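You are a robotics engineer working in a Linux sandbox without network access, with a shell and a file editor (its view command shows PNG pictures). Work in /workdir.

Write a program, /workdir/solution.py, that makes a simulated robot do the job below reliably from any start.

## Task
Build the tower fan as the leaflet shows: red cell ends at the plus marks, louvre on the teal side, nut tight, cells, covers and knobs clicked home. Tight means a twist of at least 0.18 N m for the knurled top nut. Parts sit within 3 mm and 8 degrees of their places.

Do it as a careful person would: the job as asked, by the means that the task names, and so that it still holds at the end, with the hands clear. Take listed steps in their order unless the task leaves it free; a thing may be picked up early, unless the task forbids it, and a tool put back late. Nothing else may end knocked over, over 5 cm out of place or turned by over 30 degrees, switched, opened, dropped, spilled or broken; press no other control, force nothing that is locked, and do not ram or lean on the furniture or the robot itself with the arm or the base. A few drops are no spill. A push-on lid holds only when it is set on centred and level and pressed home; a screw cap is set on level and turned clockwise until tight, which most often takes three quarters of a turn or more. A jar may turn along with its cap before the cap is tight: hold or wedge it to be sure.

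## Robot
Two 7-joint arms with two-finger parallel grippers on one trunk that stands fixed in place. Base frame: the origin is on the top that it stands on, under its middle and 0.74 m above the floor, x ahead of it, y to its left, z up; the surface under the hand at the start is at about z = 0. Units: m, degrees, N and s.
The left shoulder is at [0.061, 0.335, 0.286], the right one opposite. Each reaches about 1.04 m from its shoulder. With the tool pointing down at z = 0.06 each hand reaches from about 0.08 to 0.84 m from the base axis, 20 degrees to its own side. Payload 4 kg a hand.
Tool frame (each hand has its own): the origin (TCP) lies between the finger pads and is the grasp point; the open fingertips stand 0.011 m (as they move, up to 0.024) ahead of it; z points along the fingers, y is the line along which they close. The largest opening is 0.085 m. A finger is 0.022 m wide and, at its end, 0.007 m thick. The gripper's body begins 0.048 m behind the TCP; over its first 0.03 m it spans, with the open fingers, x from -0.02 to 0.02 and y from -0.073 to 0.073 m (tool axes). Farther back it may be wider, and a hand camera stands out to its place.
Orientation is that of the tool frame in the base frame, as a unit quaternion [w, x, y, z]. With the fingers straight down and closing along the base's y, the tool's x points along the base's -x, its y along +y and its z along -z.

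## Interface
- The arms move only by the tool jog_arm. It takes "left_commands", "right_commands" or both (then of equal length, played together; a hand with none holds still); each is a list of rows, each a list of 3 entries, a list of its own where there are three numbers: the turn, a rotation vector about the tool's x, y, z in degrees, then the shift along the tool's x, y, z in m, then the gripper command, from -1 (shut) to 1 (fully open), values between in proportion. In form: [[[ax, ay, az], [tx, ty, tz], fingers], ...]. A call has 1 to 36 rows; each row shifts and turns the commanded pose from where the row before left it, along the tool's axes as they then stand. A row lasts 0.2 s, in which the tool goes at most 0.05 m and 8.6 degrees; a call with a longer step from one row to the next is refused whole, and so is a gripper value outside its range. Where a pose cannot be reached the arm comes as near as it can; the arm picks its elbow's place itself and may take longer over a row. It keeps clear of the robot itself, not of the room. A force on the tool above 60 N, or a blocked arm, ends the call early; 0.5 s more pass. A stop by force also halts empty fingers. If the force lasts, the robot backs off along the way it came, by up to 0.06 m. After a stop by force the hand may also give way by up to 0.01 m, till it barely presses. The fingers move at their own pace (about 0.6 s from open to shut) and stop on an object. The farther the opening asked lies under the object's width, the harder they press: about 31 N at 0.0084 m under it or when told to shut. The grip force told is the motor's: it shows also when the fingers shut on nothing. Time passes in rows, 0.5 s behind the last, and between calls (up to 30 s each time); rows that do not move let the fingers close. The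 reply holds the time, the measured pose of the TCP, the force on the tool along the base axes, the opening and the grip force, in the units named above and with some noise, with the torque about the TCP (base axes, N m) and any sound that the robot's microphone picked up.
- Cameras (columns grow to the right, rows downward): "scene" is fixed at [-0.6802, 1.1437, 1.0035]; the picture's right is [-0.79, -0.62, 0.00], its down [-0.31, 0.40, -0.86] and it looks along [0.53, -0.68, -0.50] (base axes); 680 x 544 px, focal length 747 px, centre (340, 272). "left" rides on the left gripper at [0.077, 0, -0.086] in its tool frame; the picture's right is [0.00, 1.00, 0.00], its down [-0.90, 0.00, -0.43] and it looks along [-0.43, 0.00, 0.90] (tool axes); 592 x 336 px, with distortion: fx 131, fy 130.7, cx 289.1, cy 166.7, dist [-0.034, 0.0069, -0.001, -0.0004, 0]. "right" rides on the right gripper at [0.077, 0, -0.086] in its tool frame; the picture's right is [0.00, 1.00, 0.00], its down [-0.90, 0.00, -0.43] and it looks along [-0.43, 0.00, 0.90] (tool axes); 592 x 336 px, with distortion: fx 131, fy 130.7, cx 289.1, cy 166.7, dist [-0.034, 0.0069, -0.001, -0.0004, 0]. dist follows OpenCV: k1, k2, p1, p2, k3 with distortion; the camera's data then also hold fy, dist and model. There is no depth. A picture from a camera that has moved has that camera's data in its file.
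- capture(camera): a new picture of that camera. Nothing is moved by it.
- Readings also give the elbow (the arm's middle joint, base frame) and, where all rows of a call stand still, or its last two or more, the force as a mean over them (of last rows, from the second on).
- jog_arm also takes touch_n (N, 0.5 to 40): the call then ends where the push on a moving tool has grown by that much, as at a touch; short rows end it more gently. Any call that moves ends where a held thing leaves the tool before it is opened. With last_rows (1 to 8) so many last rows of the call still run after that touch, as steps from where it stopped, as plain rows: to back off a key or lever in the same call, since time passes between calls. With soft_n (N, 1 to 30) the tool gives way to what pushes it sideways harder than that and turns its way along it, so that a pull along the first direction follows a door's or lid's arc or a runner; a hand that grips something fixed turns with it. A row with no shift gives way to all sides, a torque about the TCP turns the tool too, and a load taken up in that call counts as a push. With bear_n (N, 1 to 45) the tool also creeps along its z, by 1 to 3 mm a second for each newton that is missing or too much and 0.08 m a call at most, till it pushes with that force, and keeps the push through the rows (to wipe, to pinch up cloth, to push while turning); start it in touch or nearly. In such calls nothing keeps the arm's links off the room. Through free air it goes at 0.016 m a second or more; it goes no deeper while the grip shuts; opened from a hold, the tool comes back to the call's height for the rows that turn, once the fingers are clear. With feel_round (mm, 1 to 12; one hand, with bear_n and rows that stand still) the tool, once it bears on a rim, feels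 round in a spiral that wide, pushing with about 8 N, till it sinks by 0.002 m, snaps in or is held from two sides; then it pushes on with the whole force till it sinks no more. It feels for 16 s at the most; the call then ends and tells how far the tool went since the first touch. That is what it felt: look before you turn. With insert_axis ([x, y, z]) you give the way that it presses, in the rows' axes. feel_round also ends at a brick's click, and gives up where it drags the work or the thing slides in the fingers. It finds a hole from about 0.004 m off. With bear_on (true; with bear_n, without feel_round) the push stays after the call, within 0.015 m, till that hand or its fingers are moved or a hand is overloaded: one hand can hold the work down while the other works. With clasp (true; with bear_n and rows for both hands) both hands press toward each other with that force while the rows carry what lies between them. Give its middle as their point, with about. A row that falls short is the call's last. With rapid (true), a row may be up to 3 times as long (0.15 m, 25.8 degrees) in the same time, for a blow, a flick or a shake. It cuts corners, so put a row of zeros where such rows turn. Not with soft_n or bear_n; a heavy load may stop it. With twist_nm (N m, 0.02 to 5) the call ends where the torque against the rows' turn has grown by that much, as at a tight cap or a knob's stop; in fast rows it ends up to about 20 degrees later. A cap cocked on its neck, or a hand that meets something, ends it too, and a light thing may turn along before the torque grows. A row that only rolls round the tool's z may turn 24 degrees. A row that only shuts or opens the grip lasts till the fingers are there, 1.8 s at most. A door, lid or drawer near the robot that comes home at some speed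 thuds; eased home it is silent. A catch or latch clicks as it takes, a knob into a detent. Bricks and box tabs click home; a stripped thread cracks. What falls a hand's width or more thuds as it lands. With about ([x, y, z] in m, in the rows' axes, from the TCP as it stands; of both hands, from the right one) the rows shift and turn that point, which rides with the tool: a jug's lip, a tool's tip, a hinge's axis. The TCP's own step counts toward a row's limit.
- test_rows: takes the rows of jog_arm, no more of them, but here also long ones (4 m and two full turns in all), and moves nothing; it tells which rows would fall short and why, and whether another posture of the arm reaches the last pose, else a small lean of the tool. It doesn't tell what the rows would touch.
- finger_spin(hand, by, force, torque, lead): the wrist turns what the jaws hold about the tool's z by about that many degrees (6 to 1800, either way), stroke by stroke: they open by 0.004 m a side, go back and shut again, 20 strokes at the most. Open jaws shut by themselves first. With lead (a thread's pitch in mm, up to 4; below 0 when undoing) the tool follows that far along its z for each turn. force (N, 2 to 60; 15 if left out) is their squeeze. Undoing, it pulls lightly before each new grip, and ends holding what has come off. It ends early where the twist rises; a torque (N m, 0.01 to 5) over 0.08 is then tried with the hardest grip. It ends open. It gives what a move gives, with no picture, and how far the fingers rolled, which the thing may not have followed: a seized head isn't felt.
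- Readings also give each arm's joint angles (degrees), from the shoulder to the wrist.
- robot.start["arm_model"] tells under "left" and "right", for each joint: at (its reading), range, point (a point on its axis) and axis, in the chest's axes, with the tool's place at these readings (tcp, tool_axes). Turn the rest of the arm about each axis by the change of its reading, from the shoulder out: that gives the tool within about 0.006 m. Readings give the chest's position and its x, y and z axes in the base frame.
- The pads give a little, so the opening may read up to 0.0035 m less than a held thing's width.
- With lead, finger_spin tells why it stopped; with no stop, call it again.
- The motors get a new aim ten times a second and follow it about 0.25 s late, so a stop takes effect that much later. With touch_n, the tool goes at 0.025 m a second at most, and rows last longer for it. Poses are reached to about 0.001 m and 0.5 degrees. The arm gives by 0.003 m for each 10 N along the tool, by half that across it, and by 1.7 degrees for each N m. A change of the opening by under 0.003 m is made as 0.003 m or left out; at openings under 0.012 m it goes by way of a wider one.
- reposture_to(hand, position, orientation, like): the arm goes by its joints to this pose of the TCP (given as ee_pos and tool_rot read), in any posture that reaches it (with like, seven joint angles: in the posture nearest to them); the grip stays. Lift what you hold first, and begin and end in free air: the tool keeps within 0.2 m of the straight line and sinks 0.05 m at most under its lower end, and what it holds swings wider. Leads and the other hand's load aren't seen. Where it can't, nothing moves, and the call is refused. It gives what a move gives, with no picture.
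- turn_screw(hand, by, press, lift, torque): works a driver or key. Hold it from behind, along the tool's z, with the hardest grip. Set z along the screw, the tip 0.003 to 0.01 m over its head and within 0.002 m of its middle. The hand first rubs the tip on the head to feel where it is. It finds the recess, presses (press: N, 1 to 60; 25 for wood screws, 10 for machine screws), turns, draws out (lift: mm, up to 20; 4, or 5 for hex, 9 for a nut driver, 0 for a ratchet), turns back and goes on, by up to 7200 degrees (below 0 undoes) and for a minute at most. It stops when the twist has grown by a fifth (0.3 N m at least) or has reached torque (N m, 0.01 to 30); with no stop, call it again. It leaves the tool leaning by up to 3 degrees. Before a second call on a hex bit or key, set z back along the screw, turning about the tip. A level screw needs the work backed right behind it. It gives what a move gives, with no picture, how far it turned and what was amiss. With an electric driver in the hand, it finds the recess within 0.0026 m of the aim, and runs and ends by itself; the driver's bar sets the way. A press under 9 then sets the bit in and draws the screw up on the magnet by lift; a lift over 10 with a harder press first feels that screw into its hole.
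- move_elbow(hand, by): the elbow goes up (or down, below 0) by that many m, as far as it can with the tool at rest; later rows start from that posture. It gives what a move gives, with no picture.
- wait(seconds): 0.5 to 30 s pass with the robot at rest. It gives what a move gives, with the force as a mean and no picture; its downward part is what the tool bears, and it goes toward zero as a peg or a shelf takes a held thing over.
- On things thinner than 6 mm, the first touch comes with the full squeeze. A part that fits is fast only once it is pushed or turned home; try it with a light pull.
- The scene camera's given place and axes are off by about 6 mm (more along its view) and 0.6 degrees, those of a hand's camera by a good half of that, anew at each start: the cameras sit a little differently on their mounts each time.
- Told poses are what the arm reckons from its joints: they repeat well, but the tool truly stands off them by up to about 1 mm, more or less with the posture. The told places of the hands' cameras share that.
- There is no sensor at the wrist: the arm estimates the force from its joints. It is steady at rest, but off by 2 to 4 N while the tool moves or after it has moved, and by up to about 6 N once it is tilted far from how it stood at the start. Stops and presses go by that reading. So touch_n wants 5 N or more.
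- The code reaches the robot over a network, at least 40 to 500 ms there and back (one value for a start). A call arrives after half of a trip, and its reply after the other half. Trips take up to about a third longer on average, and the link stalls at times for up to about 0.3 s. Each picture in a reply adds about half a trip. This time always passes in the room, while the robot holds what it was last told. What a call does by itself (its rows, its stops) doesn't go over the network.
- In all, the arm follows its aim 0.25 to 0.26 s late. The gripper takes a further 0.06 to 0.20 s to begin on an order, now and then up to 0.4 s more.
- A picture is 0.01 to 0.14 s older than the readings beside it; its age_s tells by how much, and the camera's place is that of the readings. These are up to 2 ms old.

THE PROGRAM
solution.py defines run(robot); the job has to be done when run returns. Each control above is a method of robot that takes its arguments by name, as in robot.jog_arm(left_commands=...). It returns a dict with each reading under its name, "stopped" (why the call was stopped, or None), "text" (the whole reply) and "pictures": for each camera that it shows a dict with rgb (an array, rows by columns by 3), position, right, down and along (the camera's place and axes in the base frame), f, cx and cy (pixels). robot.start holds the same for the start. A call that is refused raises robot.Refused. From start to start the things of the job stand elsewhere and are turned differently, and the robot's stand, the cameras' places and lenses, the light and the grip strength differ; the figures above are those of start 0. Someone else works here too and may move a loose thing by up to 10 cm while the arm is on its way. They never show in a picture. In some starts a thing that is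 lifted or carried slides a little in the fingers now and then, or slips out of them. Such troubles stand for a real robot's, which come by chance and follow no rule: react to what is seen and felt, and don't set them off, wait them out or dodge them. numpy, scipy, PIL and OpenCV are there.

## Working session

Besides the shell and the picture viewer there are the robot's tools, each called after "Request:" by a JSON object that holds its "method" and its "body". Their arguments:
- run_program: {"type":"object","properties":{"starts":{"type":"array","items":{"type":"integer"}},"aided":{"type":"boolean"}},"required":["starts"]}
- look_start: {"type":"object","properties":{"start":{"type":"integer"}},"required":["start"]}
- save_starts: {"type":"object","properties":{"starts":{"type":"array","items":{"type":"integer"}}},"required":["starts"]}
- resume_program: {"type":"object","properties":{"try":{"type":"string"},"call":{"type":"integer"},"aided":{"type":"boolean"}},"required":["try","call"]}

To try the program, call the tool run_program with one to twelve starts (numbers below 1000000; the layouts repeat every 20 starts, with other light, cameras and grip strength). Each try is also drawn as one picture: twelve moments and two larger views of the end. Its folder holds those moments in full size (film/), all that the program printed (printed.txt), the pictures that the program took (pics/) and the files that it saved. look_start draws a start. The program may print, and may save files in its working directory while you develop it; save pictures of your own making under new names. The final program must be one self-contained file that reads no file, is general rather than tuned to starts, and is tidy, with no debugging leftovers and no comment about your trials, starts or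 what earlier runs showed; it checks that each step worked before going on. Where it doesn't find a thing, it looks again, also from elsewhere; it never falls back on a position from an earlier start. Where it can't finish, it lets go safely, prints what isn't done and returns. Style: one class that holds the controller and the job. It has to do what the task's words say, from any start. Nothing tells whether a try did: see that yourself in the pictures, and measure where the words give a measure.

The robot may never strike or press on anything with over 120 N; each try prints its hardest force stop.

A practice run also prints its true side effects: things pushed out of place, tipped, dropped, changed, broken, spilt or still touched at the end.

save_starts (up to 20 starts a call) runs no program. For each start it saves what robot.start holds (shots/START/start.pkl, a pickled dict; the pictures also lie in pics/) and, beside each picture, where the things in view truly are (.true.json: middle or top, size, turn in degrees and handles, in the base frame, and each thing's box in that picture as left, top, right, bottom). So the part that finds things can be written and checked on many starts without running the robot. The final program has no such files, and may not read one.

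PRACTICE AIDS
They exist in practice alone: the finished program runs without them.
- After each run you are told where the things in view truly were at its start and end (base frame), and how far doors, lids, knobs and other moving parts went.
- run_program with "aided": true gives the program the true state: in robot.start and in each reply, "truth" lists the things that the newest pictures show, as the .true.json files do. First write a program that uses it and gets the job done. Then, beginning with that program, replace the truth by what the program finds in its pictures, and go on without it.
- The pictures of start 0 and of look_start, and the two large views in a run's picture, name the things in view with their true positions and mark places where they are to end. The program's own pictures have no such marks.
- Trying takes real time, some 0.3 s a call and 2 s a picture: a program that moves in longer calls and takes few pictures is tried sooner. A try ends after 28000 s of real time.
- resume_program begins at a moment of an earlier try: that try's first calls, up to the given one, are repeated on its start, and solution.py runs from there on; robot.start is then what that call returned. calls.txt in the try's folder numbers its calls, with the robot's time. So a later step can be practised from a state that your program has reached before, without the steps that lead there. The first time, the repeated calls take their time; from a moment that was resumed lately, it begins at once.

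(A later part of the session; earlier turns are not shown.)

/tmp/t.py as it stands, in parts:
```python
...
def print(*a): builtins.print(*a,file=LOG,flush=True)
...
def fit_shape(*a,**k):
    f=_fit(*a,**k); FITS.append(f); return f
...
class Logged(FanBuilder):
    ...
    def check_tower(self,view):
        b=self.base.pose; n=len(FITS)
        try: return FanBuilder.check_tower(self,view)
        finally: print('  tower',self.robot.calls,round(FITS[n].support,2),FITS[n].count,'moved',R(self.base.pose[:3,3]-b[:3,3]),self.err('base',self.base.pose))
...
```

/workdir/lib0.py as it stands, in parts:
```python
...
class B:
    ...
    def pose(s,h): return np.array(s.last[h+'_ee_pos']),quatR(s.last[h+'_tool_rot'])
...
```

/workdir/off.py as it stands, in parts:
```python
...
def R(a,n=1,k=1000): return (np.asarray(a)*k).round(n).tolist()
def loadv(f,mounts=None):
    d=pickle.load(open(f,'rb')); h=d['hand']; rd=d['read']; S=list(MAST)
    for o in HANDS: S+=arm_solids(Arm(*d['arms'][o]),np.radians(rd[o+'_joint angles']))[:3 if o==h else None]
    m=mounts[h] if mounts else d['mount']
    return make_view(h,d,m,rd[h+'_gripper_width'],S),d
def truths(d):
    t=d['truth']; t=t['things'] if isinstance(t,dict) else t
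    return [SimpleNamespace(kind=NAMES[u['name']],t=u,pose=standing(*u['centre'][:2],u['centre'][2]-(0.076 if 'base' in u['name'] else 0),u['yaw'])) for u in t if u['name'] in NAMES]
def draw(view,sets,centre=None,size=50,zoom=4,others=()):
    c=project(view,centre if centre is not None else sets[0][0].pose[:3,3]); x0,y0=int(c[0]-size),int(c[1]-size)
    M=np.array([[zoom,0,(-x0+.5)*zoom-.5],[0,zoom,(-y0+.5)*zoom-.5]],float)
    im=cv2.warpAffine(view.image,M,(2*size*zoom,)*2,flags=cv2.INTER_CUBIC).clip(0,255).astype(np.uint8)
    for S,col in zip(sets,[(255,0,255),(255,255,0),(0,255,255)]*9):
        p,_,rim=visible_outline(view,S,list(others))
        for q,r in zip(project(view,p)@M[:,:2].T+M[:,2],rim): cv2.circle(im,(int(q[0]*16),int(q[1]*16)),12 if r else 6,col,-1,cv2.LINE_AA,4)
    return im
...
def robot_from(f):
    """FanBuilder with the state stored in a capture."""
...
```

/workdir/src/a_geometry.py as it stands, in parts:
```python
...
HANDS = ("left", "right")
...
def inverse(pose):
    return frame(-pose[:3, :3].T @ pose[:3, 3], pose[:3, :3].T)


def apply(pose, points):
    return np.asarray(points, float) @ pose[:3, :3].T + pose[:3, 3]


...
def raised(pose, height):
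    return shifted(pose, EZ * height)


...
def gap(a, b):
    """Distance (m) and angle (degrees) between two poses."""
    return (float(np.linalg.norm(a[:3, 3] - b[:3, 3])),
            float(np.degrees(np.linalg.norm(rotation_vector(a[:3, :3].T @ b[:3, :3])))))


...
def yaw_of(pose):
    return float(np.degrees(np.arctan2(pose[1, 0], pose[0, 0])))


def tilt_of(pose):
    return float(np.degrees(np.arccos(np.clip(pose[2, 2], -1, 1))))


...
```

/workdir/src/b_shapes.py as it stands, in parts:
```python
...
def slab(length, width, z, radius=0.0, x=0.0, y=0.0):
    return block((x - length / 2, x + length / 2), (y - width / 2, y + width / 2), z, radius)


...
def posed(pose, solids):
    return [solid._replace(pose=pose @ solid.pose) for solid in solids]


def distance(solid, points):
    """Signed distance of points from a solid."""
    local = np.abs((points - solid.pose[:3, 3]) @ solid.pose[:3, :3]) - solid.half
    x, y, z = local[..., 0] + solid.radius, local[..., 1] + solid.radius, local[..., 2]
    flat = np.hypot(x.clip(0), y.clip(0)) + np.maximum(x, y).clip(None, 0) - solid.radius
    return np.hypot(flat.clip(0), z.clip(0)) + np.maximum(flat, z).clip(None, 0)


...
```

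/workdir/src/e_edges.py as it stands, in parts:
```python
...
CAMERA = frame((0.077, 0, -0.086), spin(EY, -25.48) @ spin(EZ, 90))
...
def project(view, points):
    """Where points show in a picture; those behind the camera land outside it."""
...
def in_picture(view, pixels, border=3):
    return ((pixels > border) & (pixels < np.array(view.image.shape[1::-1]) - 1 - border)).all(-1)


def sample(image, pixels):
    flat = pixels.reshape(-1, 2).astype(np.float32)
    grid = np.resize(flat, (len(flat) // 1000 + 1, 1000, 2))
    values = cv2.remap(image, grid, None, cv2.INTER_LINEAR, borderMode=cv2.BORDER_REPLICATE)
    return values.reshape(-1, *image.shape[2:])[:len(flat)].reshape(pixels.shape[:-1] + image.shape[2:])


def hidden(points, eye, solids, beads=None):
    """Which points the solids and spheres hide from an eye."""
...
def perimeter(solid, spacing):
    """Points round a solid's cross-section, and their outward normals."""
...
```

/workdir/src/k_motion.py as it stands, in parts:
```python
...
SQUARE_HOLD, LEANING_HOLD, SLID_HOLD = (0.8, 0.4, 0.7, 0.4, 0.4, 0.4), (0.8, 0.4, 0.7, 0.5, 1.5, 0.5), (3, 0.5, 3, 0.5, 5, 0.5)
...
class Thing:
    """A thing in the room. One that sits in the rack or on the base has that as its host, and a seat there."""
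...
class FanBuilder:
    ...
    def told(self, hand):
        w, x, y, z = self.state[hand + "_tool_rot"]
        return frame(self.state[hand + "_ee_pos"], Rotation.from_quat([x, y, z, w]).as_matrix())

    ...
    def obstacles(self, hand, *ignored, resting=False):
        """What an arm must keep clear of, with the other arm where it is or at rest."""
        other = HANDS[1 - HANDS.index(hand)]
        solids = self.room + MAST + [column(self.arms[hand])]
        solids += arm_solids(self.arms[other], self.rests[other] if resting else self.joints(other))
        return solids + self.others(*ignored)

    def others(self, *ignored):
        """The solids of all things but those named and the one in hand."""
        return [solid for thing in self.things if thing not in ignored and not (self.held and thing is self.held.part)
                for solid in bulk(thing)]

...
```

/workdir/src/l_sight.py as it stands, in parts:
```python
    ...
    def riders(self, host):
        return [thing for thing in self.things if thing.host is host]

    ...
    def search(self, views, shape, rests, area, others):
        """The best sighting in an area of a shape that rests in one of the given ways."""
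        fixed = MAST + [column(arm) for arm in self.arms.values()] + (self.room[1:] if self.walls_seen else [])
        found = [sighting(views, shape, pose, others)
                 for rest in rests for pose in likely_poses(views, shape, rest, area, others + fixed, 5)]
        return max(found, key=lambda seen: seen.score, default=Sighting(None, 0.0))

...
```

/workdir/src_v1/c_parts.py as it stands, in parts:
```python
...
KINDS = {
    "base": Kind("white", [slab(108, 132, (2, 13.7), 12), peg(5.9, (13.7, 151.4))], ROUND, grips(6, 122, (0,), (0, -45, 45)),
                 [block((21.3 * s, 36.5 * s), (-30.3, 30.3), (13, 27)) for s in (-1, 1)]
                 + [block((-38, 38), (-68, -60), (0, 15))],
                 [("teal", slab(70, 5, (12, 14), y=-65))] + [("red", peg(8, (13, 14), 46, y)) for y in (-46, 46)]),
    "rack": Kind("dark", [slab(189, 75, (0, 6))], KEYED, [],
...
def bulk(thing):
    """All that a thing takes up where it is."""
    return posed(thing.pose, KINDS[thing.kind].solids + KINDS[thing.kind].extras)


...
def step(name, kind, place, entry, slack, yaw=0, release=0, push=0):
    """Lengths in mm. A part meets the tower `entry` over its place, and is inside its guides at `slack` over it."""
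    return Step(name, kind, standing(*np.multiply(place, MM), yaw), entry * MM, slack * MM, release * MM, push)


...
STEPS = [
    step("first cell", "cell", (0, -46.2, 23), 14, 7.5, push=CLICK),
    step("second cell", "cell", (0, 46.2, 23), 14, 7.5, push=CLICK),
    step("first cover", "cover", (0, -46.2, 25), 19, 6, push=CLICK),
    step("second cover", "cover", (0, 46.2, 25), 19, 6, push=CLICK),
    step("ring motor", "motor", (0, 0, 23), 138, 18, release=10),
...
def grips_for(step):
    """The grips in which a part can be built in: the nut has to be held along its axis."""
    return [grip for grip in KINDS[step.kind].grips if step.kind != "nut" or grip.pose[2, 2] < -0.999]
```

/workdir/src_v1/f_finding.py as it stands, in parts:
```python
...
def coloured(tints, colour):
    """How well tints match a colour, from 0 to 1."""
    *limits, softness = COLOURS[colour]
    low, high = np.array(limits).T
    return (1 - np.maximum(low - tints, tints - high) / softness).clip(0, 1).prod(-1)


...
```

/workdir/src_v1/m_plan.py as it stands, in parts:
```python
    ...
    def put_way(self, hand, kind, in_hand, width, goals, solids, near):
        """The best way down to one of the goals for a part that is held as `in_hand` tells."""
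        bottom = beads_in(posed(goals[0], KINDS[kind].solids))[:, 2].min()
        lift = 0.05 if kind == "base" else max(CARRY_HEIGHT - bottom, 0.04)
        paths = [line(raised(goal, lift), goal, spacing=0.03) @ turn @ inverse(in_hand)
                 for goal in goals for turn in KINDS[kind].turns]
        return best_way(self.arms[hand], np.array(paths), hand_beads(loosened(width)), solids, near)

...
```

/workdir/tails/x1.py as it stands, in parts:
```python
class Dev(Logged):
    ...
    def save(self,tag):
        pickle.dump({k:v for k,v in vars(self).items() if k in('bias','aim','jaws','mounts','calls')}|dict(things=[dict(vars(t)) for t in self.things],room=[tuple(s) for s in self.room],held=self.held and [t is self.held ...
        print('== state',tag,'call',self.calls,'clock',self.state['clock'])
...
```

```bash
cd /workdir && cat > seg.sh <<'EOF'
#!/bin/bash
# seg.sh RUN_START 'from' nlines
sed -n "/== $2/,\$p" runs/$1/log.txt | grep -v "  things" | sed 's/jog_arm//; s/tilt/t/g; s/the [a-z]* tool went since the first touch/went/; s/[{}]//g; s/ | nominal/ |nom/'"; s/'//g" | cut -c1-${4:-175} | head -${3:-30}
EOF
chmod +x seg.sh; ./seg.sh 014_start55 "first cell" 16; ./seg.sh 014_start41 "first side" 22; ./seg.sh 014_start57 "first side" 36;  ./seg.sh 014_start48 "first side" 14
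```

```text
== first cell call 54 clock 131.5 cpu 35
  aim 57 cell [0.47] [0.58] moved [0.0, 1.1, -0.0] err [1.4, 2.5, -0.2] yaw -0.3 t 0.0/0
  grasp left pitch -24 [312.0, 179.0, 9.0]
  hold 67 [0.56, 0.57] 64 moved [-0.8, 0.3, 0.0] [0.1, 0.2, 0.5] err [0.7, 2.9, -1.0] yaw -0.5 t 0.6/0 |nom [1.0, 2.2, -1.2] yaw 0.1 t 0.4/0
  tower 67 0.59 176 moved [0.6, 1.6, -0.7] err [1.8, 2.1, -0.7] yaw -0.5 t 0.0/0
  hold 70 [0.51, 0.51] 64 moved [-0.8, 0.3, 0.1] [0.1, 0.1, 0.5] err [1.6, 2.7, -1.0] yaw 0.2 t 0.4/1 |nom [1.8, 1.8, -1.2] yaw 0.7 t 0.5/1
  tower 70 0.46 183 moved [-0.3, -1.4, 0.8] err [1.5, 0.8, 0.2] yaw 0.3 t 0.0/0
  hold 73 [0.54, 0.54] 65 moved [-0.7, 0.2, 0.1] [0.1, 0.1, 0.5] err [2.1, 2.5, -0.8] yaw 0.1 t 0.2/1 |nom [2.3, 1.8, -0.9] yaw 0.7 t 0.1/1
  tower 73 0.49 184 moved [0.1, 0.2, 0.4] err [1.6, 0.9, 0.6] yaw 0.2 t 0.0/0
  home 23.6
  # 75  touch_n: 8 [156.3, -28.9, 55.4] z 36.7 F [-1.6, 2.1, 1.2] Tz -0.25 w 0.018 |  TOUCH
  # 76  bear_n: 12, feel_round: 4 [156.3, -28.2, 47.0] z 28.4 F [-1.7, 2.1, 2.6] Tz -0.13 w 0.018 |  went: [-0.0001, 0.0011, -0.0058] stopped in row 2 (left hand): it sank and
  # 77  touch_n: 8 [156.3, -28.2, 46.9] z 28.3 F [-1.5, 2.0, 2.2] Tz -0.13 w 0.018 |  TOUCH
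  # 78  touch_n: 30 [156.0, -29.0, 40.7] z 22.1 F [-2.5, 2.0, 2.7] Tz -0.09 w 0.018 |  TOUCH
  # 79   [156.3, -28.9, 40.8] z 22.2 F [-3.4, 0.1, 1.4] Tz -0.05 w 0.018 | 
  # 80  touch_n: 36 [156.3, -28.9, 40.6] z 22.0 F [-4.2, 5.3, 34.5] Tz -0.07 w 0.018 | 
== first side call 250 clock 502.7 cpu 45
  aim 253 side [0.8] [] moved [-0.6, -0.9, 0.1] err [0.4, -1.1, 0.1] yaw -0.2 t 0.9/0
  grasp left pitch 12 [321.0, -318.0, 65.0]
  hold 263 [0.62, 0.62] 127 moved [-0.3, 0.4, -0.2] [0.4, -0.1, 0.0] err [1.1, -0.2, 0.6] yaw -0.3 t 0.5/0 |nom [1.0, -0.7, 0.4] yaw -0.3 t 0.3/0
  tower 263 0.7 158 moved [-0.3, -0.9, 1.2] err [-0.0, -2.6, 0.3] yaw -0.4 t 0.0/0
  hold 266 [0.6, 0.6] 125 moved [0.4, 0.2, 0.9] [0.2, 1.4, 0.0] err [-0.3, -0.8, -0.3] yaw -0.3 t 1.3/1 |nom [0.4, -0.7, 0.4] yaw -0.3 t 0.6/1
  tower 266 0.71 140 moved [0.9, 1.9, 0.1] err [0.9, -0.7, 0.5] yaw -0.3 t 0.0/0
  home 73.5
  # 268  touch_n: 8 [52.0, -179.9, 139.2] z 86.4 F [-1.7, 0.1, 1.9] Tz 0.09 w 0.054 |  TOUCH
  # 269  bear_n: 12, feel_round: 4 [52.2, -180.1, 138.7] z 85.9 F [-1.0, -2.0, 8.1] Tz 0.02 w 0.054 |  went: [0.0003, 0.0002, -0.0007]
  # 270  touch_n: 8 [52.2, -179.7, 138.8] z 86.0 F [-1.1, -0.8, 0.5] Tz 0.03 w 0.054 |  TOUCH
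  # 271  bear_n: 12, feel_round: 4 [52.7, -179.1, 138.2] z 85.4 F [-1.0, 1.0, 6.7] Tz -0.01 w 0.054 |  went: [-0.0003, -0.0002, -0.0006]
  # 272  touch_n: 8 [52.9, -178.7, 138.3] z 85.5 F [-1.5, -0.4, 0.7] Tz -0.02 w 0.054 |  TOUCH
first side: the first side does not go in
  RECOVER 272
  hold 277 [0.58, 0.59] 127 moved [-0.4, 0.5, -0.6] [0.1, -0.8, 0.1] err [0.3, -0.1, -0.3] yaw -0.5 t 2.2/2 |nom [0.1, -0.8, -0.9] yaw -0.4 t 1.4/2
  tower 277 0.69 169 moved [-0.2, -1.6, -0.2] err [0.7, -2.3, 0.2] yaw -0.3 t 0.0/0
  hold 280 [0.63, 0.63] 128 moved [-0.2, 0.4, -1.0] [0.2, -0.6, -0.1] err [0.2, -1.0, 0.1] yaw 0.1 t 0.3/1 |nom [-0.0, -1.6, -0.8] yaw 0.0 t 0.6/1
  tower 280 0.7 139 moved [0.2, 1.5, 0.1] err [0.9, -0.8, 0.4] yaw -0.2 t 0.0/0
  home 73.4
  # 282  touch_n: 8 [52.6, -179.5, 125.2] z 74.4 F [-0.8, 0.3, 1.8] Tz 0.32 w 0.054 | 
  # 283  touch_n: 15 [52.2, -179.7, 124.2] z 73.4 F [0.0, 0.7, 2.9] Tz 0.21 w 0.054 |  TOUCH
== first side call 244 clock 547.4 cpu 45
  aim 248 side [0.57] [] moved [0.1, 0.9, 0.3] err [1.5, 0.8, 0.3] yaw -0.3 t 1.4/0
  grasp right pitch 12 [271.0, -477.0, 65.0]
  hold 257 [0.63, 0.69] 127 moved [-0.3, -0.2, -0.9] [0.2, -1.3, 0.1] err [-0.2, 0.1, 1.0] yaw 0.2 t 1.1/1 |nom [-0.6, 0.4, 0.2] yaw 0.2 t 0.2/1
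  tower 257 0.7 265 moved [0.1, -0.4, 1.2] err [1.6, -0.9, 0.7] yaw 0.3 t 0.0/0
  hold 260 [0.49, 0.76] 74 moved [-9.3, -0.1, 8.9] [0.3, -1.0, -0.1] err [7.0, -2.1, -10.6] yaw 0.5 t 0.4/0 |nom [0.4, 0.0, 0.1] yaw 0.3 t 1.3/0
  tower 260 0.6 314 moved [0.4, -0.1, -0.8] err [2.0, -1.0, -0.2] yaw 0.1 t 0.0/0
  hold 263 [0.74, 0.74] 77 moved [-0.3, -0.1, 0.5] [0.4, 0.3, 0.0] err [7.1, -2.5, -10.8] yaw 0.5 t 0.3/0 |nom [0.2, -0.3, 0.5] yaw 0.3 t 1.0/0
  tower 263 0.64 322 moved [-0.8, 0.1, -0.2] err [1.2, -0.9, -0.4] yaw 0.3 t 0.0/0
  home 72.6
  # 265  touch_n: 8 [401.3, -210.2, 140.5] z 76.4 F [2.6, -0.7, -0.5] Tz 0.03 w 0.0539 |  TOUCH
  # 266  touch_n: 15 [401.3, -209.9, 140.4] z 76.3 F [3.0, -0.7, -0.1] Tz 0.04 w 0.0539 |  TOUCH
  # 267   [401.4, -209.7, 140.6] z 76.5 F [3.7, -0.7, -0.3] Tz 0.03 w 0.0539 | 
  tower 271 0.63 296 moved [0.2, 0.2, 0.9] err [1.3, -0.7, 0.5] yaw 0.7 t 0.0/0
== second side call 271 clock 599.6 cpu 47
  aim 275 side [0.52] [] moved [2.2, 0.9, -0.1] err [3.2, 0.5, -0.1] yaw 0.2 t 1.3/0
  grasp right pitch -12 [278.0, -427.0, 65.0]
  hold 283 [0.61, 0.72] 129 moved [1.6, 0.7, -1.7] [-0.6, 0.7, 0.3] err [1.8, -1.5, 0.7] yaw 0.5 t 1.1/1 |nom [0.2, -0.3, -0.6] yaw 0.7 t 0.1/1
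  tower 283 0.52 301 moved [0.0, 0.2, -0.5] err [1.4, -0.5, -0.0] yaw 0.1 t 0.0/0
  hold 286 [0.62, 0.64] 53 moved [-1.1, 0.6, 0.4] [-0.4, -0.2, 0.3] err [-0.1, 0.3, 0.0] yaw 0.2 t 1.1/0 |nom [1.1, 0.5, 0.1] yaw 0.3 t 1.1/0
  tower 286 0.5 337 moved [-0.4, -0.3, -0.5] err [1.0, -0.8, -0.5] yaw 0.3 t 0.0/0
  home 72.5
  # 288  touch_n: 8 [353.4, -194.6, 139.8] z 86.7 F [-0.7, 0.4, 2.0] Tz 0.02 w 0.0539 |  TOUCH
  # 289  bear_n: 12, feel_round: 4 [349.1, -193.2, 126.0] z 72.8 F [0.7, 1.4, 1.1] Tz -0.08 w 0.0539 |  went: [-0.0039, 0.0017, -0.0137] stopped in row 2 (right hand): it sank
  # 290  touch_n: 8 [349.2, -193.2, 126.0] z 72.8 F [0.7, 1.3, 0.9] Tz -0.09 w 0.0539 | 
  # 291  touch_n: 15 [349.5, -193.6, 125.9] z 72.7 F [1.1, 0.7, 0.5] Tz -0.04 w 0.0539 |  TOUCH
  # 292   [349.3, -193.2, 126.1] z 72.9 F [1.2, 2.0, 0.7] Tz -0.03 w 0.0539 | 
  tower 296 0.51 352 moved [0.3, 0.2, 0.5] err [1.3, -0.6, 0.0] yaw 0.4 t 0.0/0
== louvre call 296 clock 653.8 cpu 48
  aim 299 louvre [0.69] [] moved [-2.0, -0.3, -0.2] err [-1.0, -1.1, -0.7] yaw -0.1 t 3.9/3
  grasp right pitch -12 [241.0, -557.0, 64.0]
  hold 308 [0.67, 0.7] 133 moved [0.8, 0.2, 1.1] [-0.2, 1.5, -0.2] err [1.0, 0.2, -1.8] yaw 1.1 t 1.5/1 |nom [1.4, 0.8, -0.6] yaw 0.8 t 0.1/1
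  tower 308 0.48 243 moved [0.5, -0.5, 0.0] err [1.8, -1.0, 0.0] yaw -0.1 t 0.0/0
  hold 311 [0.69, 0.69] 131 moved [-0.1, 0.1, 0.8] [-0.1, -0.4, -0.5] err [2.1, 1.7, -1.4] yaw 1.0 t 2.2/0 |nom [2.2, 1.4, -0.7] yaw 0.5 t 1.8/0
  tower 311 0.5 246 moved [0.0, 0.3, 0.3] err [1.9, -0.7, 0.3] yaw 0.5 t 0.0/0
  hold 314 [0.7, 0.72] 131 moved [0.0, 0.2, 0.9] [-0.1, -0.2, -0.5] err [1.1, 1.1, -1.5] yaw 0.4 t 0.5/2 |nom [1.3, 0.9, -0.6] yaw -0.1 t 0.7/2
== first side call 278 clock 546.3 cpu 48
  aim 281 side [0.63] [] moved [0.8, 6.3, -0.2] err [-0.7, 7.4, -0.2] yaw -1.2 t 1.1/0
  grasp right pitch 0 [342.0, -391.0, 65.0]
  hold 289 [0.58, 0.7] 119 moved [-0.1, -0.0, 0.4] [0.3, 0.5, 0.0] err [-7.9, -2.2, -0.7] yaw -1.1 t 0.6/1 |nom [-7.8, -2.1, -0.3] yaw -1.1 t 0.3/1
  tower 289 0.67 277 moved [1.2, 0.6, 0.8] err [0.3, 0.6, 0.3] yaw -0.1 t 0.0/0
  # 290   [377.9, -260.7, 215.3] z 163.5 F [1.0, -0.1, 3.8] Tz -0.03 w 0.0552 |  stops so far: 1, the hardest at 62 N stopped in row 5 (right hand): the force on the tool pass
first side: the right hand was stopped: stopped in row 5 (right hand): the force on the tool passed its limit at 62 N (the readings are from after the stop); the commanded pos
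  RECOVER 290
  hold 295 [0.37, 0.76] 121 moved [-7.4, -0.0, -6.1] [0.1, -10.8, -0.1] err [-9.9, -2.8, -15.9] yaw -0.0 t 11.2/12 |nom [-2.9, -0.6, -22.1] yaw -0.1 t 0.4/12
  tower 295 0.66 281 moved [-0.3, -0.6, -0.1] err [-0.1, -0.0, 0.2] yaw -0.3 t 0.0/0
  # 296   [373.5, -261.6, 209.6] z 163.8 F [2.1, -2.6, -1.6] Tz 0.16 w 0.0552 |  stops so far: 2, the hardest at 86 N stopped in row 7 (right hand): the force on the tool pass
first side: the right hand was stopped: stopped in row 7 (right hand): the force on the tool passed its limit at 86 N (the readings are from after the stop); the commanded pos
  RECOVER 296
first side: the rack is not to be seen
```

```bash
cd /workdir && export OMP_NUM_THREADS=1 OPENBLAS_NUM_THREADS=1 && cat > h1.py <<'EOF'
exec(open('/workdir/off.py').read())
import re
# in-hand truth against the nominal grip, relative to the tower estimate's own error
for run in sorted(glob.glob(f'runs/{sys.argv[1]}_start*')):
    L=open(run+'/log.txt').read().split('\n'); kind=None; out=[]
    for i,l in enumerate(L):
        if l.startswith('  aim'): kind=l.split()[2]; a=re.search(r'err (\[.*?\])',l); aim=np.array(eval(a[1])) if a else None; first=True
        if l.startswith('  hold'):
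            m=re.search(r'nominal (\[.*?\]) yaw (\S+) tilt (\S+)/(\S+)',l)
            if not m or aim is None: continue
            e=np.array(eval(m[1])); dt=abs(float(m[3])-float(m[4])) if kind!='cell' else 0
            if (np.linalg.norm(e)>3.2 or dt>2.5) and np.linalg.norm(e)<25: out.append(f"{kind}@{l.split()[1]} {e.tolist()} t{m[3]}/{m[4]} aim{aim.tolist() if np.linalg.norm(aim)<20 else ''}")
    print(run[-7:],'; '.join(out))
EOF
python h1.py 014
```

```text
start40 cover@212 [1.1, -0.1, 3.2] t0.3/2 aim[0.5, -0.8, -0.0]
start41 knob@470 [1.3, 0.4, -4.4] t0.4/1 aim[0.9, 0.4, -0.0]; knob@473 [1.3, 0.3, -3.7] t1.5/1 aim[0.9, 0.4, -0.0]
start43 
start44 knob@419 [0.1, 0.6, 0.1] t0.3/3 aim[0.3, 0.5, -0.0]
start45 
start46 side@273 [0.5, -1.6, 2.8] t0.3/1 aim[-1.1, -1.6, -0.0]; side@276 [0.4, -1.4, 3.0] t0.8/0 aim[-1.1, -1.6, -0.0]
start47 louvre@309 [-1.1, 3.4, 0.1] t0.1/0 aim[1.2, 1.2, -0.6]; louvre@312 [-1.6, 3.0, -0.3] t0.4/1 aim[1.2, 1.2, -0.6]; knob@448 [-0.7, 1.5, -1.2] t0.3/3 aim[-0.9, 0.4, -0.0]; knob@451 [-1.0, 1.3, -1.5] t0.3/3 aim[-0.9, 0.4, -0.0]
start48 side@289 [-7.8, -2.1, -0.3] t0.3/1 aim[-0.7, 7.4, -0.2]; side@295 [-2.9, -0.6, -22.1] t0.4/12 aim[-0.7, 7.4, -0.2]
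start49 louvre@298 [-4.1, 0.3, -0.1] t0.4/1 aim[-3.4, 1.5, -0.7]; louvre@301 [-3.7, 0.8, -0.0] t1.0/0 aim[-3.4, 1.5, -0.7]
start55 cell@87 [1.9, 1.1, -8.8] t0.0/13 aim[1.4, 2.5, -0.2]; cell@90 [1.3, 1.5, -8.6] t0.0/12 aim[1.4, 2.5, -0.2]; cell@93 [2.0, 0.7, -7.8] t0.5/12 aim[1.4, 2.5, -0.2]; side@411 [-1.0, 2.2, -1.5] t0.1/3 aim[2.7, -0.1, 0.0]; side@414 [-1.3, 2.5, -0.7] t2.6/0 aim[2.7, -0.1, 0.0]
start56 nut@449 [-0.2, -1.3, -0.6] t0.2/3 aim[-0.7, -0.5, -0.0]; nut@452 [-0.3, -1.1, -0.5] t0.2/3 aim[-0.7, -0.5, -0.0]
start57 
```

```bash
cd /workdir && export OMP_NUM_THREADS=1 OPENBLAS_NUM_THREADS=1 && cat > /tmp/v1.py <<'EOF'
exec(open('/workdir/off.py').read())
ims=[]
for f in ('014_start48/cap_0281_take_side','014_start57/cap_0260_put_side','014_start57/cap_0275_take_side','014_start41/cap_0266_put_side'):
    s,v,d=robot_from(f'runs/{f}.pkl'); ts=sorted([t for t in truths(d) if t.kind=='side'],key=lambda t:gap(t.pose,v.pose)[0])
    t=ts[0]; ims.append(draw(v,[posed(t.pose,KINDS['side'].solids)],apply(t.pose,(0,0,.035)),55,6)); print(t.t)
Image.fromarray(np.vstack([np.hstack(ims[i:i+2]) for i in range(0,4,2)])).save('v/a.png')
EOF
python /tmp/v1.py
```

```text
{'name': 'grooved side', 'centre': [0.337, -0.447, 0.065], 'size': [0.01, 0.054, 0.118], 'yaw': -96.0, 'tilt': 0, 'foot_top_z': [0.006, 0.124]}
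{'name': 'grooved side', 'centre': [0.406, -0.211, 0.092], 'size': [0.01, 0.054, 0.118], 'yaw': -17.0, 'tilt': 0, 'foot_top_z': [0.032, 0.151]}
{'name': 'grooved side', 'centre': [0.275, -0.428, 0.065], 'size': [0.01, 0.054, 0.118], 'yaw': 85.0, 'tilt': 0, 'foot_top_z': [0.006, 0.124]}
{'name': 'grooved side', 'centre': [0.05, -0.181, 0.092], 'size': [0.01, 0.054, 0.118], 'yaw': -153.0, 'tilt': 1, 'foot_top_z': [0.032, 0.151]}
```

View /workdir/v/a.png

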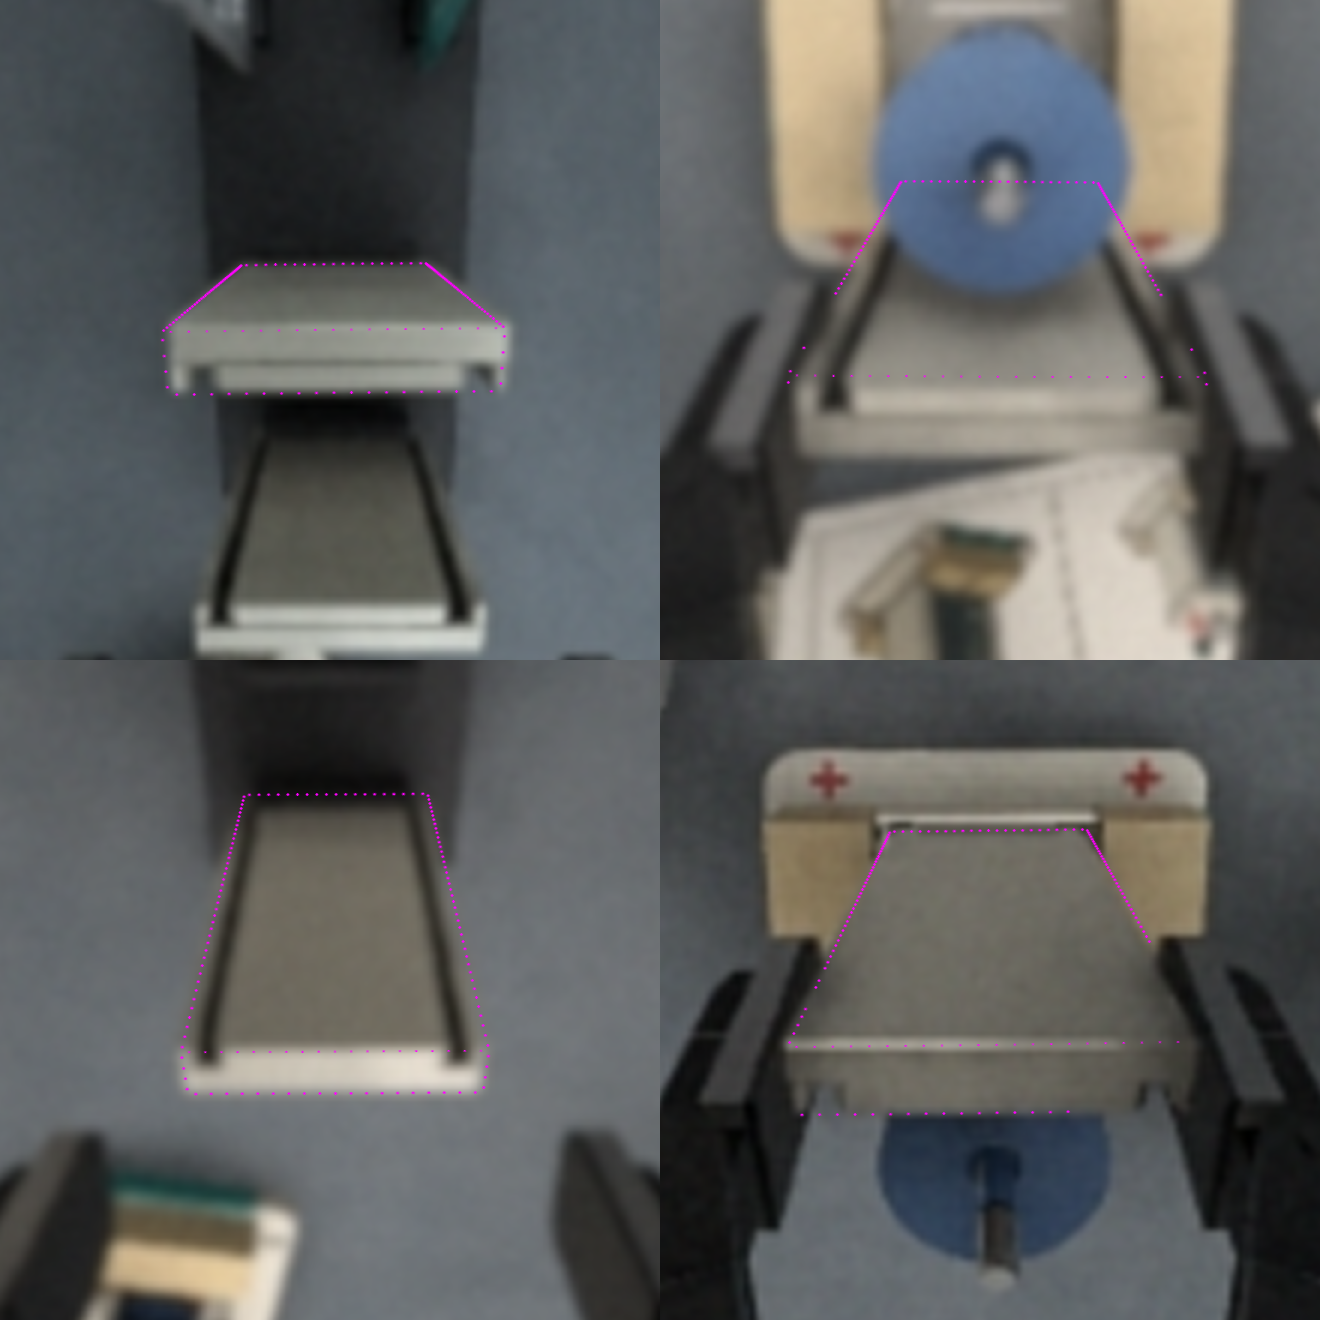

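```bash
cd /workdir && export OMP_NUM_THREADS=1 OPENBLAS_NUM_THREADS=1 && ./seg.sh 014_start43 "making room" 14; ./seg.sh 014_start55 "first knob" 200 | grep -A12 LOST | head -24; grep things runs/014_start55/log.txt | tail -3 | cut -c1-200; cat > /tmp/p.py <<'EOF'
exec(open('/workdir/off.py').read())
f=sorted(glob.glob('runs/014_start45/state_*.pkl'))[-1]; print(f)
s,_,d=robot_from(f); s.state={h+'_joint angles':np.degrees(s.rests[h]) for h in HANDS}
st=STEPS[1]; goals=[raised(s.base.pose@st.seat,st.release)]
for h in HANDS:
    S=s.obstacles(h,resting=True)
    for g in grips_for(st):
        w=s.put_way(h,'cell',inverse(g.pose),g.width,goals,S,s.rests[h])
        if w: print(h,round(np.degrees(np.arcsin(g.pose[2,0]))),round(yaw_of(g.pose)),round(w.cost,2))
EOF
python /tmp/p.py
```

```text
== making room call 54 clock 129.0 cpu 34
  aim 59 base [0.79] [0.63] moved [1.4, 0.8, -0.0] err [2.2, 0.2, 0.0] yaw 0.2 t 0.0/0
  grasp right pitch 0 [335.0, -246.0, 0.0]
  # 68  touch_n: 6 [344.0, -225.2, 148.1] z 0.7 F [1.1, -1.5, -6.5] Tz 0.17 w 0.0059 |  TOUCH
== first cell call 72 clock 187.5 cpu 36
  aim 78 cell [0.04] [0.0] moved [0.0, 0.0, 0.0] err [-75.7, 65.1, -0.2] yaw 2.9 t 0.0/161
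first cell: the cell is not where it was
  RECOVER 78
  aim 133 cell [0.7] [0.77] moved [-1.4, -2.4, -0.0] err [0.2, -1.1, -0.2] yaw -0.4 t 0.0/0
  grasp left pitch 24 [219.0, 31.0, 9.0]
  hold 142 [0.75, 0.76] 66 moved [-0.4, -0.0, 0.8] [-0.0, 0.1, 0.1] err [-0.3, -0.4, -1.2] yaw -0.0 t 0.2/0 |nom [-0.3, -0.4, -0.3] yaw 0.1 t 0.3/0
  tower 142 0.81 128 moved [-1.1, -1.5, -0.2] err [0.4, -0.6, -0.2] yaw 0.2 t 0.0/0
  hold 145 [0.79, 0.79] 65 moved [0.1, -0.0, 0.4] [0.1, 0.0, -0.1] err [0.8, -0.7, 0.1] yaw 0.2 t 0.2/0 |nom [0.5, -0.8, 0.5] yaw 0.1 t 0.2/0
  tower 145 0.8 219 moved [-0.5, -0.5, 0.3] err [-0.1, -1.1, 0.1] yaw -0.0 t 0.0/0
  LOST 560 reposture_to [193.0, -221.0, 175.0] after 14.9 s stopped (left hand): the held thing left the tool; the commanded pose 
first knob: the knob has left the fingers
  RECOVER 560
  aim 613 knob [0.32] [0.54] moved [1.2, 0.1, 0.0] err [-125.0, 165.0, 0.0] yaw 0 t 0.0/0
  grasp left pitch 12 [134.0, -223.0, 7.0]
  hold 621 [0.65, 0.67] 18 moved [-0.4, 0.1, 0.2] [-0.0, -0.1, 0.0] err [-60.2, 335.2, 180.2] yaw 0 t 0.3/0 |nom [-60.1, 334.8, 180.4] yaw 0 t 0.2/0
  tower 621 0.55 202 moved [0.7, 0.2, 0.3] err [0.7, 0.9, 0.6] yaw 0.4 t 0.0/0
  hold 624 [0.44, 0.46] 18 moved [-0.4, 0.2, -0.3] [-0.1, -0.0, -0.0] err [-57.6, 335.7, 155.6] yaw 0 t 0.1/0 |nom [-57.5, 335.2, 155.4] yaw 0 t 0.2/0
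  tower 624 0.55 225 moved [0.0, -0.2, 0.0] err [0.8, 0.7, 0.6] yaw 0.4 t 0.0/0
  home 147.1
  # 626  touch_n: 8 [200.2, -51.9, 175.7] z 154.3 F [-1.0, 3.2, 2.4] Tz 0.21 w 0.0156 |  TOUCH
  # 627  bear_n: 12, feel_round: 4 [199.5, -52.2, 174.5] z 153.1 F [-0.5, -0.3, 9.9] Tz 0.01 w 0.0156 |  went: [-0.0011, -0.0001, -0.0011]
  # 628  touch_n: 8 [199.2, -50.8, 174.5] z 153.1 F [0.8, 2.3, 3.4] Tz -0.07 w 0.0156 |  TOUCH
  things base(205,-28) rack(349,-236) knob(259,-387) knob(133,-223) MISSING []
  things base(205,-28) rack(349,-236) knob(259,-387) knob(374,43) MISSING []
  things base(202,-32) rack(350,-236) knob(260,-388) knob(375,46) MISSING []
runs/014_start45/state_0078.pkl
left 36 0 1.39
left 48 0 1.45
left -36 180 1.21
left -48 180 1.47
```

```bash
cd /workdir && export OMP_NUM_THREADS=1 OPENBLAS_NUM_THREADS=1 && cat > ver.py <<'EOF'
exec(open('/workdir/off.py').read())
import re
def surface(solid,spacing=0.003):
    ring,_=perimeter(solid._replace(half=solid.half),spacing); zs=np.arange(-solid.half[2]+spacing/2,solid.half[2],spacing)
    wall=[(x,y,z) for x,y in ring for z in zs]
    g=np.array([(x,y) for x in np.arange(-solid.half[0]+.0015,solid.half[0],spacing) for y in np.arange(-solid.half[1]+.0015,solid.half[1],spacing)])
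    lid=np.vstack([np.column_stack([g,np.full(len(g),s*solid.half[2])]) for s in(1,-1)]); lid=lid[distance(solid._replace(pose=np.eye(4)),lid)<1e-6]
    return apply(solid.pose,np.vstack([wall,lid]))
def test(s,v,step,built):
    K=KINDS[step.kind]; pose=s.base.pose@step.seat; others=bulk(s.base)[:2]+[x for st in built for x in bulk(Thing(st.kind,s.base.pose@st.seat))]+posed(s.base.pose,KINDS['base'].extras)
    f=fit_shape([v],K.solids,pose,(.7,.7,1,0,0,0),others+posed(pose,K.extras))
    S=posed(pose,K.solids); P=surface(S[0]); px=project(v,P); ok=in_picture(v,px)&~hidden(P,v.pose[:3,3],S+others+v.solids,v.beads)
    c=coloured(sample(v.tint,px[ok]),K.colour).mean() if ok.any() else -1
    return f.support,f.count,c,ok.sum()
pos={};neg={}
for run in sorted(glob.glob('runs/014_start*'))+['runs/011_start42']:
    for f in sorted(glob.glob(run+'/cap*after*.pkl')):
        s,v,d=robot_from(f); n=len(s.riders(s.base))
        if n==0 or STEPS[n-1].kind!=f.split('_')[-1][:-4]: continue
        T=truths(d); st=STEPS[n-1]
        s.check_tower(v)
        there=any(t.kind==st.kind and gap(t.pose,s.base.pose@st.seat)[0]<0.005 for t in T)
        if there: pos.setdefault(st.name,[]).append(test(s,v,st,STEPS[:n-1]))
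        else: print('not there',f,st.name,np.round(test(s,v,st,STEPS[:n-1]),2))
        if n<16: neg.setdefault(STEPS[n].name,[]).append(test(s,v,STEPS[n],STEPS[:n]))
for st in STEPS:
    p=np.array(pos.get(st.name,[[0]*4])); q=np.array(neg.get(st.name,[[0]*4]))
    print(f"{st.name:13s} edge +{p[:,0].min():.2f}..{np.median(p[:,0]):.2f} -{np.median(q[:,0]):.2f}..{q[:,0].max():.2f} n{p[:,1].min():.0f} | colour +{p[:,2].min():.2f}..{np.median(p[:,2]):.2f} -{np.median(q[:,2]):.2f}..{q[:,2].max():.2f} n{p[:,3].min():.0f}")
EOF
python ver.py
```

```text
not there runs/014_start40/cap_0640_after_knob.pkl first knob [ 0.8 36.   0.8 89. ]
not there runs/014_start47/cap_0436_after_knob.pkl first knob [ 0.8  36.    0.85 89.  ]
not there runs/014_start49/cap_0427_after_knob.pkl second knob [ 0.72 18.    0.69 54.  ]
not there runs/014_start56/cap_0622_after_knob.pkl second knob [ 0.74 18.    0.75 51.  ]
not there runs/014_start57/cap_0271_after_side.pkl first side [3.40e-01 5.90e+01 7.20e-01 4.49e+02]
not there runs/014_start57/cap_0322_after_louvre.pkl louvre [8.00e-02 1.00e+01 7.30e-01 6.71e+02]
not there runs/014_start57/cap_0344_after_mesh.pkl mesh [4.70e-01 2.00e+01 7.50e-01 6.71e+02]
not there runs/011_start42/cap_0476_after_knob.pkl second knob [ 0.82 32.    0.79 89.  ]
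first cell    edge +0.00..0.72 -0.00..0.00 n0 | colour +-1.00..0.56 -0.00..0.00 n0
second cell   edge +0.63..0.66 -0.35..0.52 n36 | colour +0.47..0.56 -0.00..0.00 n266
first cover   edge +0.12..0.75 -0.22..0.53 n1 | colour +0.52..0.85 -0.00..0.00 n6
second cover  edge +0.49..0.58 -0.19..0.64 n50 | colour +0.74..0.93 -0.00..0.02 n395
ring motor    edge +0.52..0.60 -0.21..0.36 n28 | colour +0.78..0.86 -0.02..0.03 n265
first drum    edge +0.59..0.61 -0.37..0.44 n53 | colour +0.45..0.61 -0.00..0.00 n394
second drum   edge +0.46..0.62 -0.40..0.46 n47 | colour +0.58..0.69 -0.44..0.46 n392
third drum    edge +0.40..0.63 -0.34..0.37 n55 | colour +0.51..0.75 -0.40..0.46 n388
first side    edge +0.46..0.63 -0.21..0.35 n57 | colour +0.22..0.98 -0.39..0.71 n342
second side   edge +0.46..0.61 -0.28..0.54 n57 | colour +0.33..0.96 -0.39..0.94 n333
louvre        edge +0.40..0.57 -0.63..0.69 n9 | colour +0.30..0.84 -0.00..0.00 n204
mesh          edge +0.52..0.67 -0.06..0.28 n10 | colour +0.17..0.30 -0.19..0.44 n133
top plate     edge +0.67..0.71 -0.37..0.67 n112 | colour +0.84..0.99 -0.31..0.58 n614
nut           edge +0.34..0.53 -0.18..0.25 n42 | colour +0.56..0.91 -0.95..0.99 n124
first knob    edge +0.00..0.68 -0.14..0.22 n0 | colour +-1.00..0.76 -0.00..0.00 n0
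second knob   edge +0.74..0.78 -0.24..0.31 n20 | colour +0.74..0.78 -0.00..0.13 n53
```

```bash
cd /workdir && export OMP_NUM_THREADS=1 OPENBLAS_NUM_THREADS=1 && cat > hb.py <<'EOF'
exec(open('/workdir/off.py').read())
import re
def load(pat):
    out=[]
    for f in sorted(glob.glob('runs/01[14]_start*/cap*'+pat+'.pkl')):
        if '011_' in f and '42' not in f: continue
        s,v,d=robot_from(f); out.append((f[5:-4],s,v,truths(d)))
    return out
if __name__=='__main__':
  GROOVES=[slab(0.2,4.2,(-59,59),0,-5,y) for y in(-22.3,22.3)]
  models={'box':KINDS['side'].solids,'groove':KINDS['side'].solids+GROOVES,
    'full':[slab(6,54,(-59,59),x=2),slab(4,40.4,(-58,58),x=-3)]+[slab(4,2.6,(-58,58),0,-3,y) for y in(-25.7,25.7)]}
  D=load('put_side')
  for name,M in models.items():
    E=[];bad=[]
    for f,s,v,T in D:
        h=s.held; tool=v.told@inverse(CAMERA); v2=v._replace(solids=v.solids[1:]); ts=[t for t in T if t.kind=='side']
        if not ts: continue
        t=min(ts,key=lambda t:gap(t.pose,tool@h.grasped)[0])
        if gap(t.pose,tool@h.grasped)[0]>0.005 or t.t['tilt']>4: continue
        n,fa=(fit_shape([v2],M,tool@h.grasped,sp,s.others(),tool) for sp in (LEANING_HOLD,SLID_HOLD))
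        loc=lambda p:(p[:3,3]-t.pose[:3,3])@t.pose[:3,:3]
        E.append(np.r_[loc(n.pose)*1000,n.support,fa.support-n.support,tilt_of(n.pose)-t.t['tilt']])
        if fa.support>n.support+.08: bad.append((f[4:21],round(n.support,2),round(fa.support,2),R(loc(fa.pose))))
    E=np.array(E); print(name,len(E),'mean',E.mean(0).round(2),'sd',E.std(0).round(2),'minsup',E[:,3].min().round(2),bad)
  D=load('take_side')
  for name,M in models.items():
   for sp in ((2,2,.3,1,1,1.5),(1,1,.3,.5,.5,1)):
    E=[]
    for f,s,v,T in D:
        tool=v.told@inverse(CAMERA); p=min([t for t in s.things if t.kind=='side' and t.host is not s.base],key=lambda t:np.linalg.norm((t.pose[:3,3]-tool[:3,3])[:2]))
        ts=[t for t in T if t.kind=='side']; t=min(ts,key=lambda t:gap(t.pose,p.pose)[0])
        if gap(t.pose,p.pose)[0]>0.01: continue
        n=fit_shape([v],M,p.pose,sp,s.others(p)); loc=lambda p:(p[:3,3]-t.pose[:3,3])@t.pose[:3,:3]
        E.append(np.r_[loc(n.pose)*1000,n.support,tilt_of(n.pose),loc(p.pose)[:2]*1000])
    E=np.array(E); print(name,sp,len(E),'mean',E.mean(0).round(2),'sd',E.std(0).round(2),'max',np.abs(E).max(0).round(1))
EOF
python hb.py
```

```text
box 48 mean [ 0.08 -0.35  0.21  0.63  0.02  0.08] sd [1.17 1.16 0.75 0.1  0.05 0.71] minsup 0.42 [('start42/cap_0283_', 0.68, 0.76, [4.9, -1.8, -5.0]), ('start41/cap_0303_', 0.42, 0.52, [7.6, -1.8, -2.1]), ('start49/cap_0279_', 0.59, 0.7, [6.8, -0.0, -1.8]), ('start57/cap_0260_', 0.49, 0.76, [7.3, 0.1, -10.6]), ('start57/cap_0283_', 0.61, 0.72, [3.1, -0.9, -3.9])]
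groove 48 mean [-0.47 -0.08  0.48  0.63  0.    0.08] sd [0.76 0.76 0.66 0.08 0.01 0.55] minsup 0.48 []
full 48 mean [-0.93 -0.15  0.89  0.62  0.01  0.44] sd [1.2  0.87 0.68 0.09 0.02 1.07] minsup 0.48 []
box (2, 2, 0.3, 1, 1, 1.5) 22 mean [ 0.22 -0.62  0.06  0.67  0.89  0.03 -0.02] sd [1.95 1.36 0.15 0.15 0.6  0.75 0.98] max [7.3 3.1 0.3 0.9 2.5 1.3 1.6]
box (1, 1, 0.3, 0.5, 0.5, 1) 22 mean [ 0.07 -0.68  0.07  0.66  0.49  0.03 -0.02] sd [0.84 1.24 0.18 0.16 0.32 0.75 0.98] max [2.4 3.2 0.4 0.9 1.4 1.3 1.6]
groove (2, 2, 0.3, 1, 1, 1.5) 22 mean [-0.07  0.03  0.09  0.67  0.45  0.03 -0.02] sd [0.9  1.03 0.11 0.14 0.29 0.75 0.98] max [2.2 1.7 0.4 0.9 1.1 1.3 1.6]
groove (1, 1, 0.3, 0.5, 0.5, 1) 22 mean [-0.1   0.04  0.11  0.67  0.34  0.03 -0.02] sd [0.84 1.02 0.12 0.14 0.2  0.75 0.98] max [2.1 1.7 0.4 0.9 0.7 1.3 1.6]
full (2, 2, 0.3, 1, 1, 1.5) 22 mean [-0.58 -0.01  0.26  0.64  0.92  0.03 -0.02] sd [1.29 1.04 0.14 0.12 0.52 0.75 0.98] max [3.6 1.7 0.5 0.9 1.9 1.3 1.6]
full (1, 1, 0.3, 0.5, 0.5, 1) 22 mean [-0.48 -0.01  0.31  0.64  0.63  0.03 -0.02] sd [1.11 1.03 0.17 0.13 0.32 0.75 0.98] max [3.  1.7 0.6 0.9 1.1 1.3 1.6]
```

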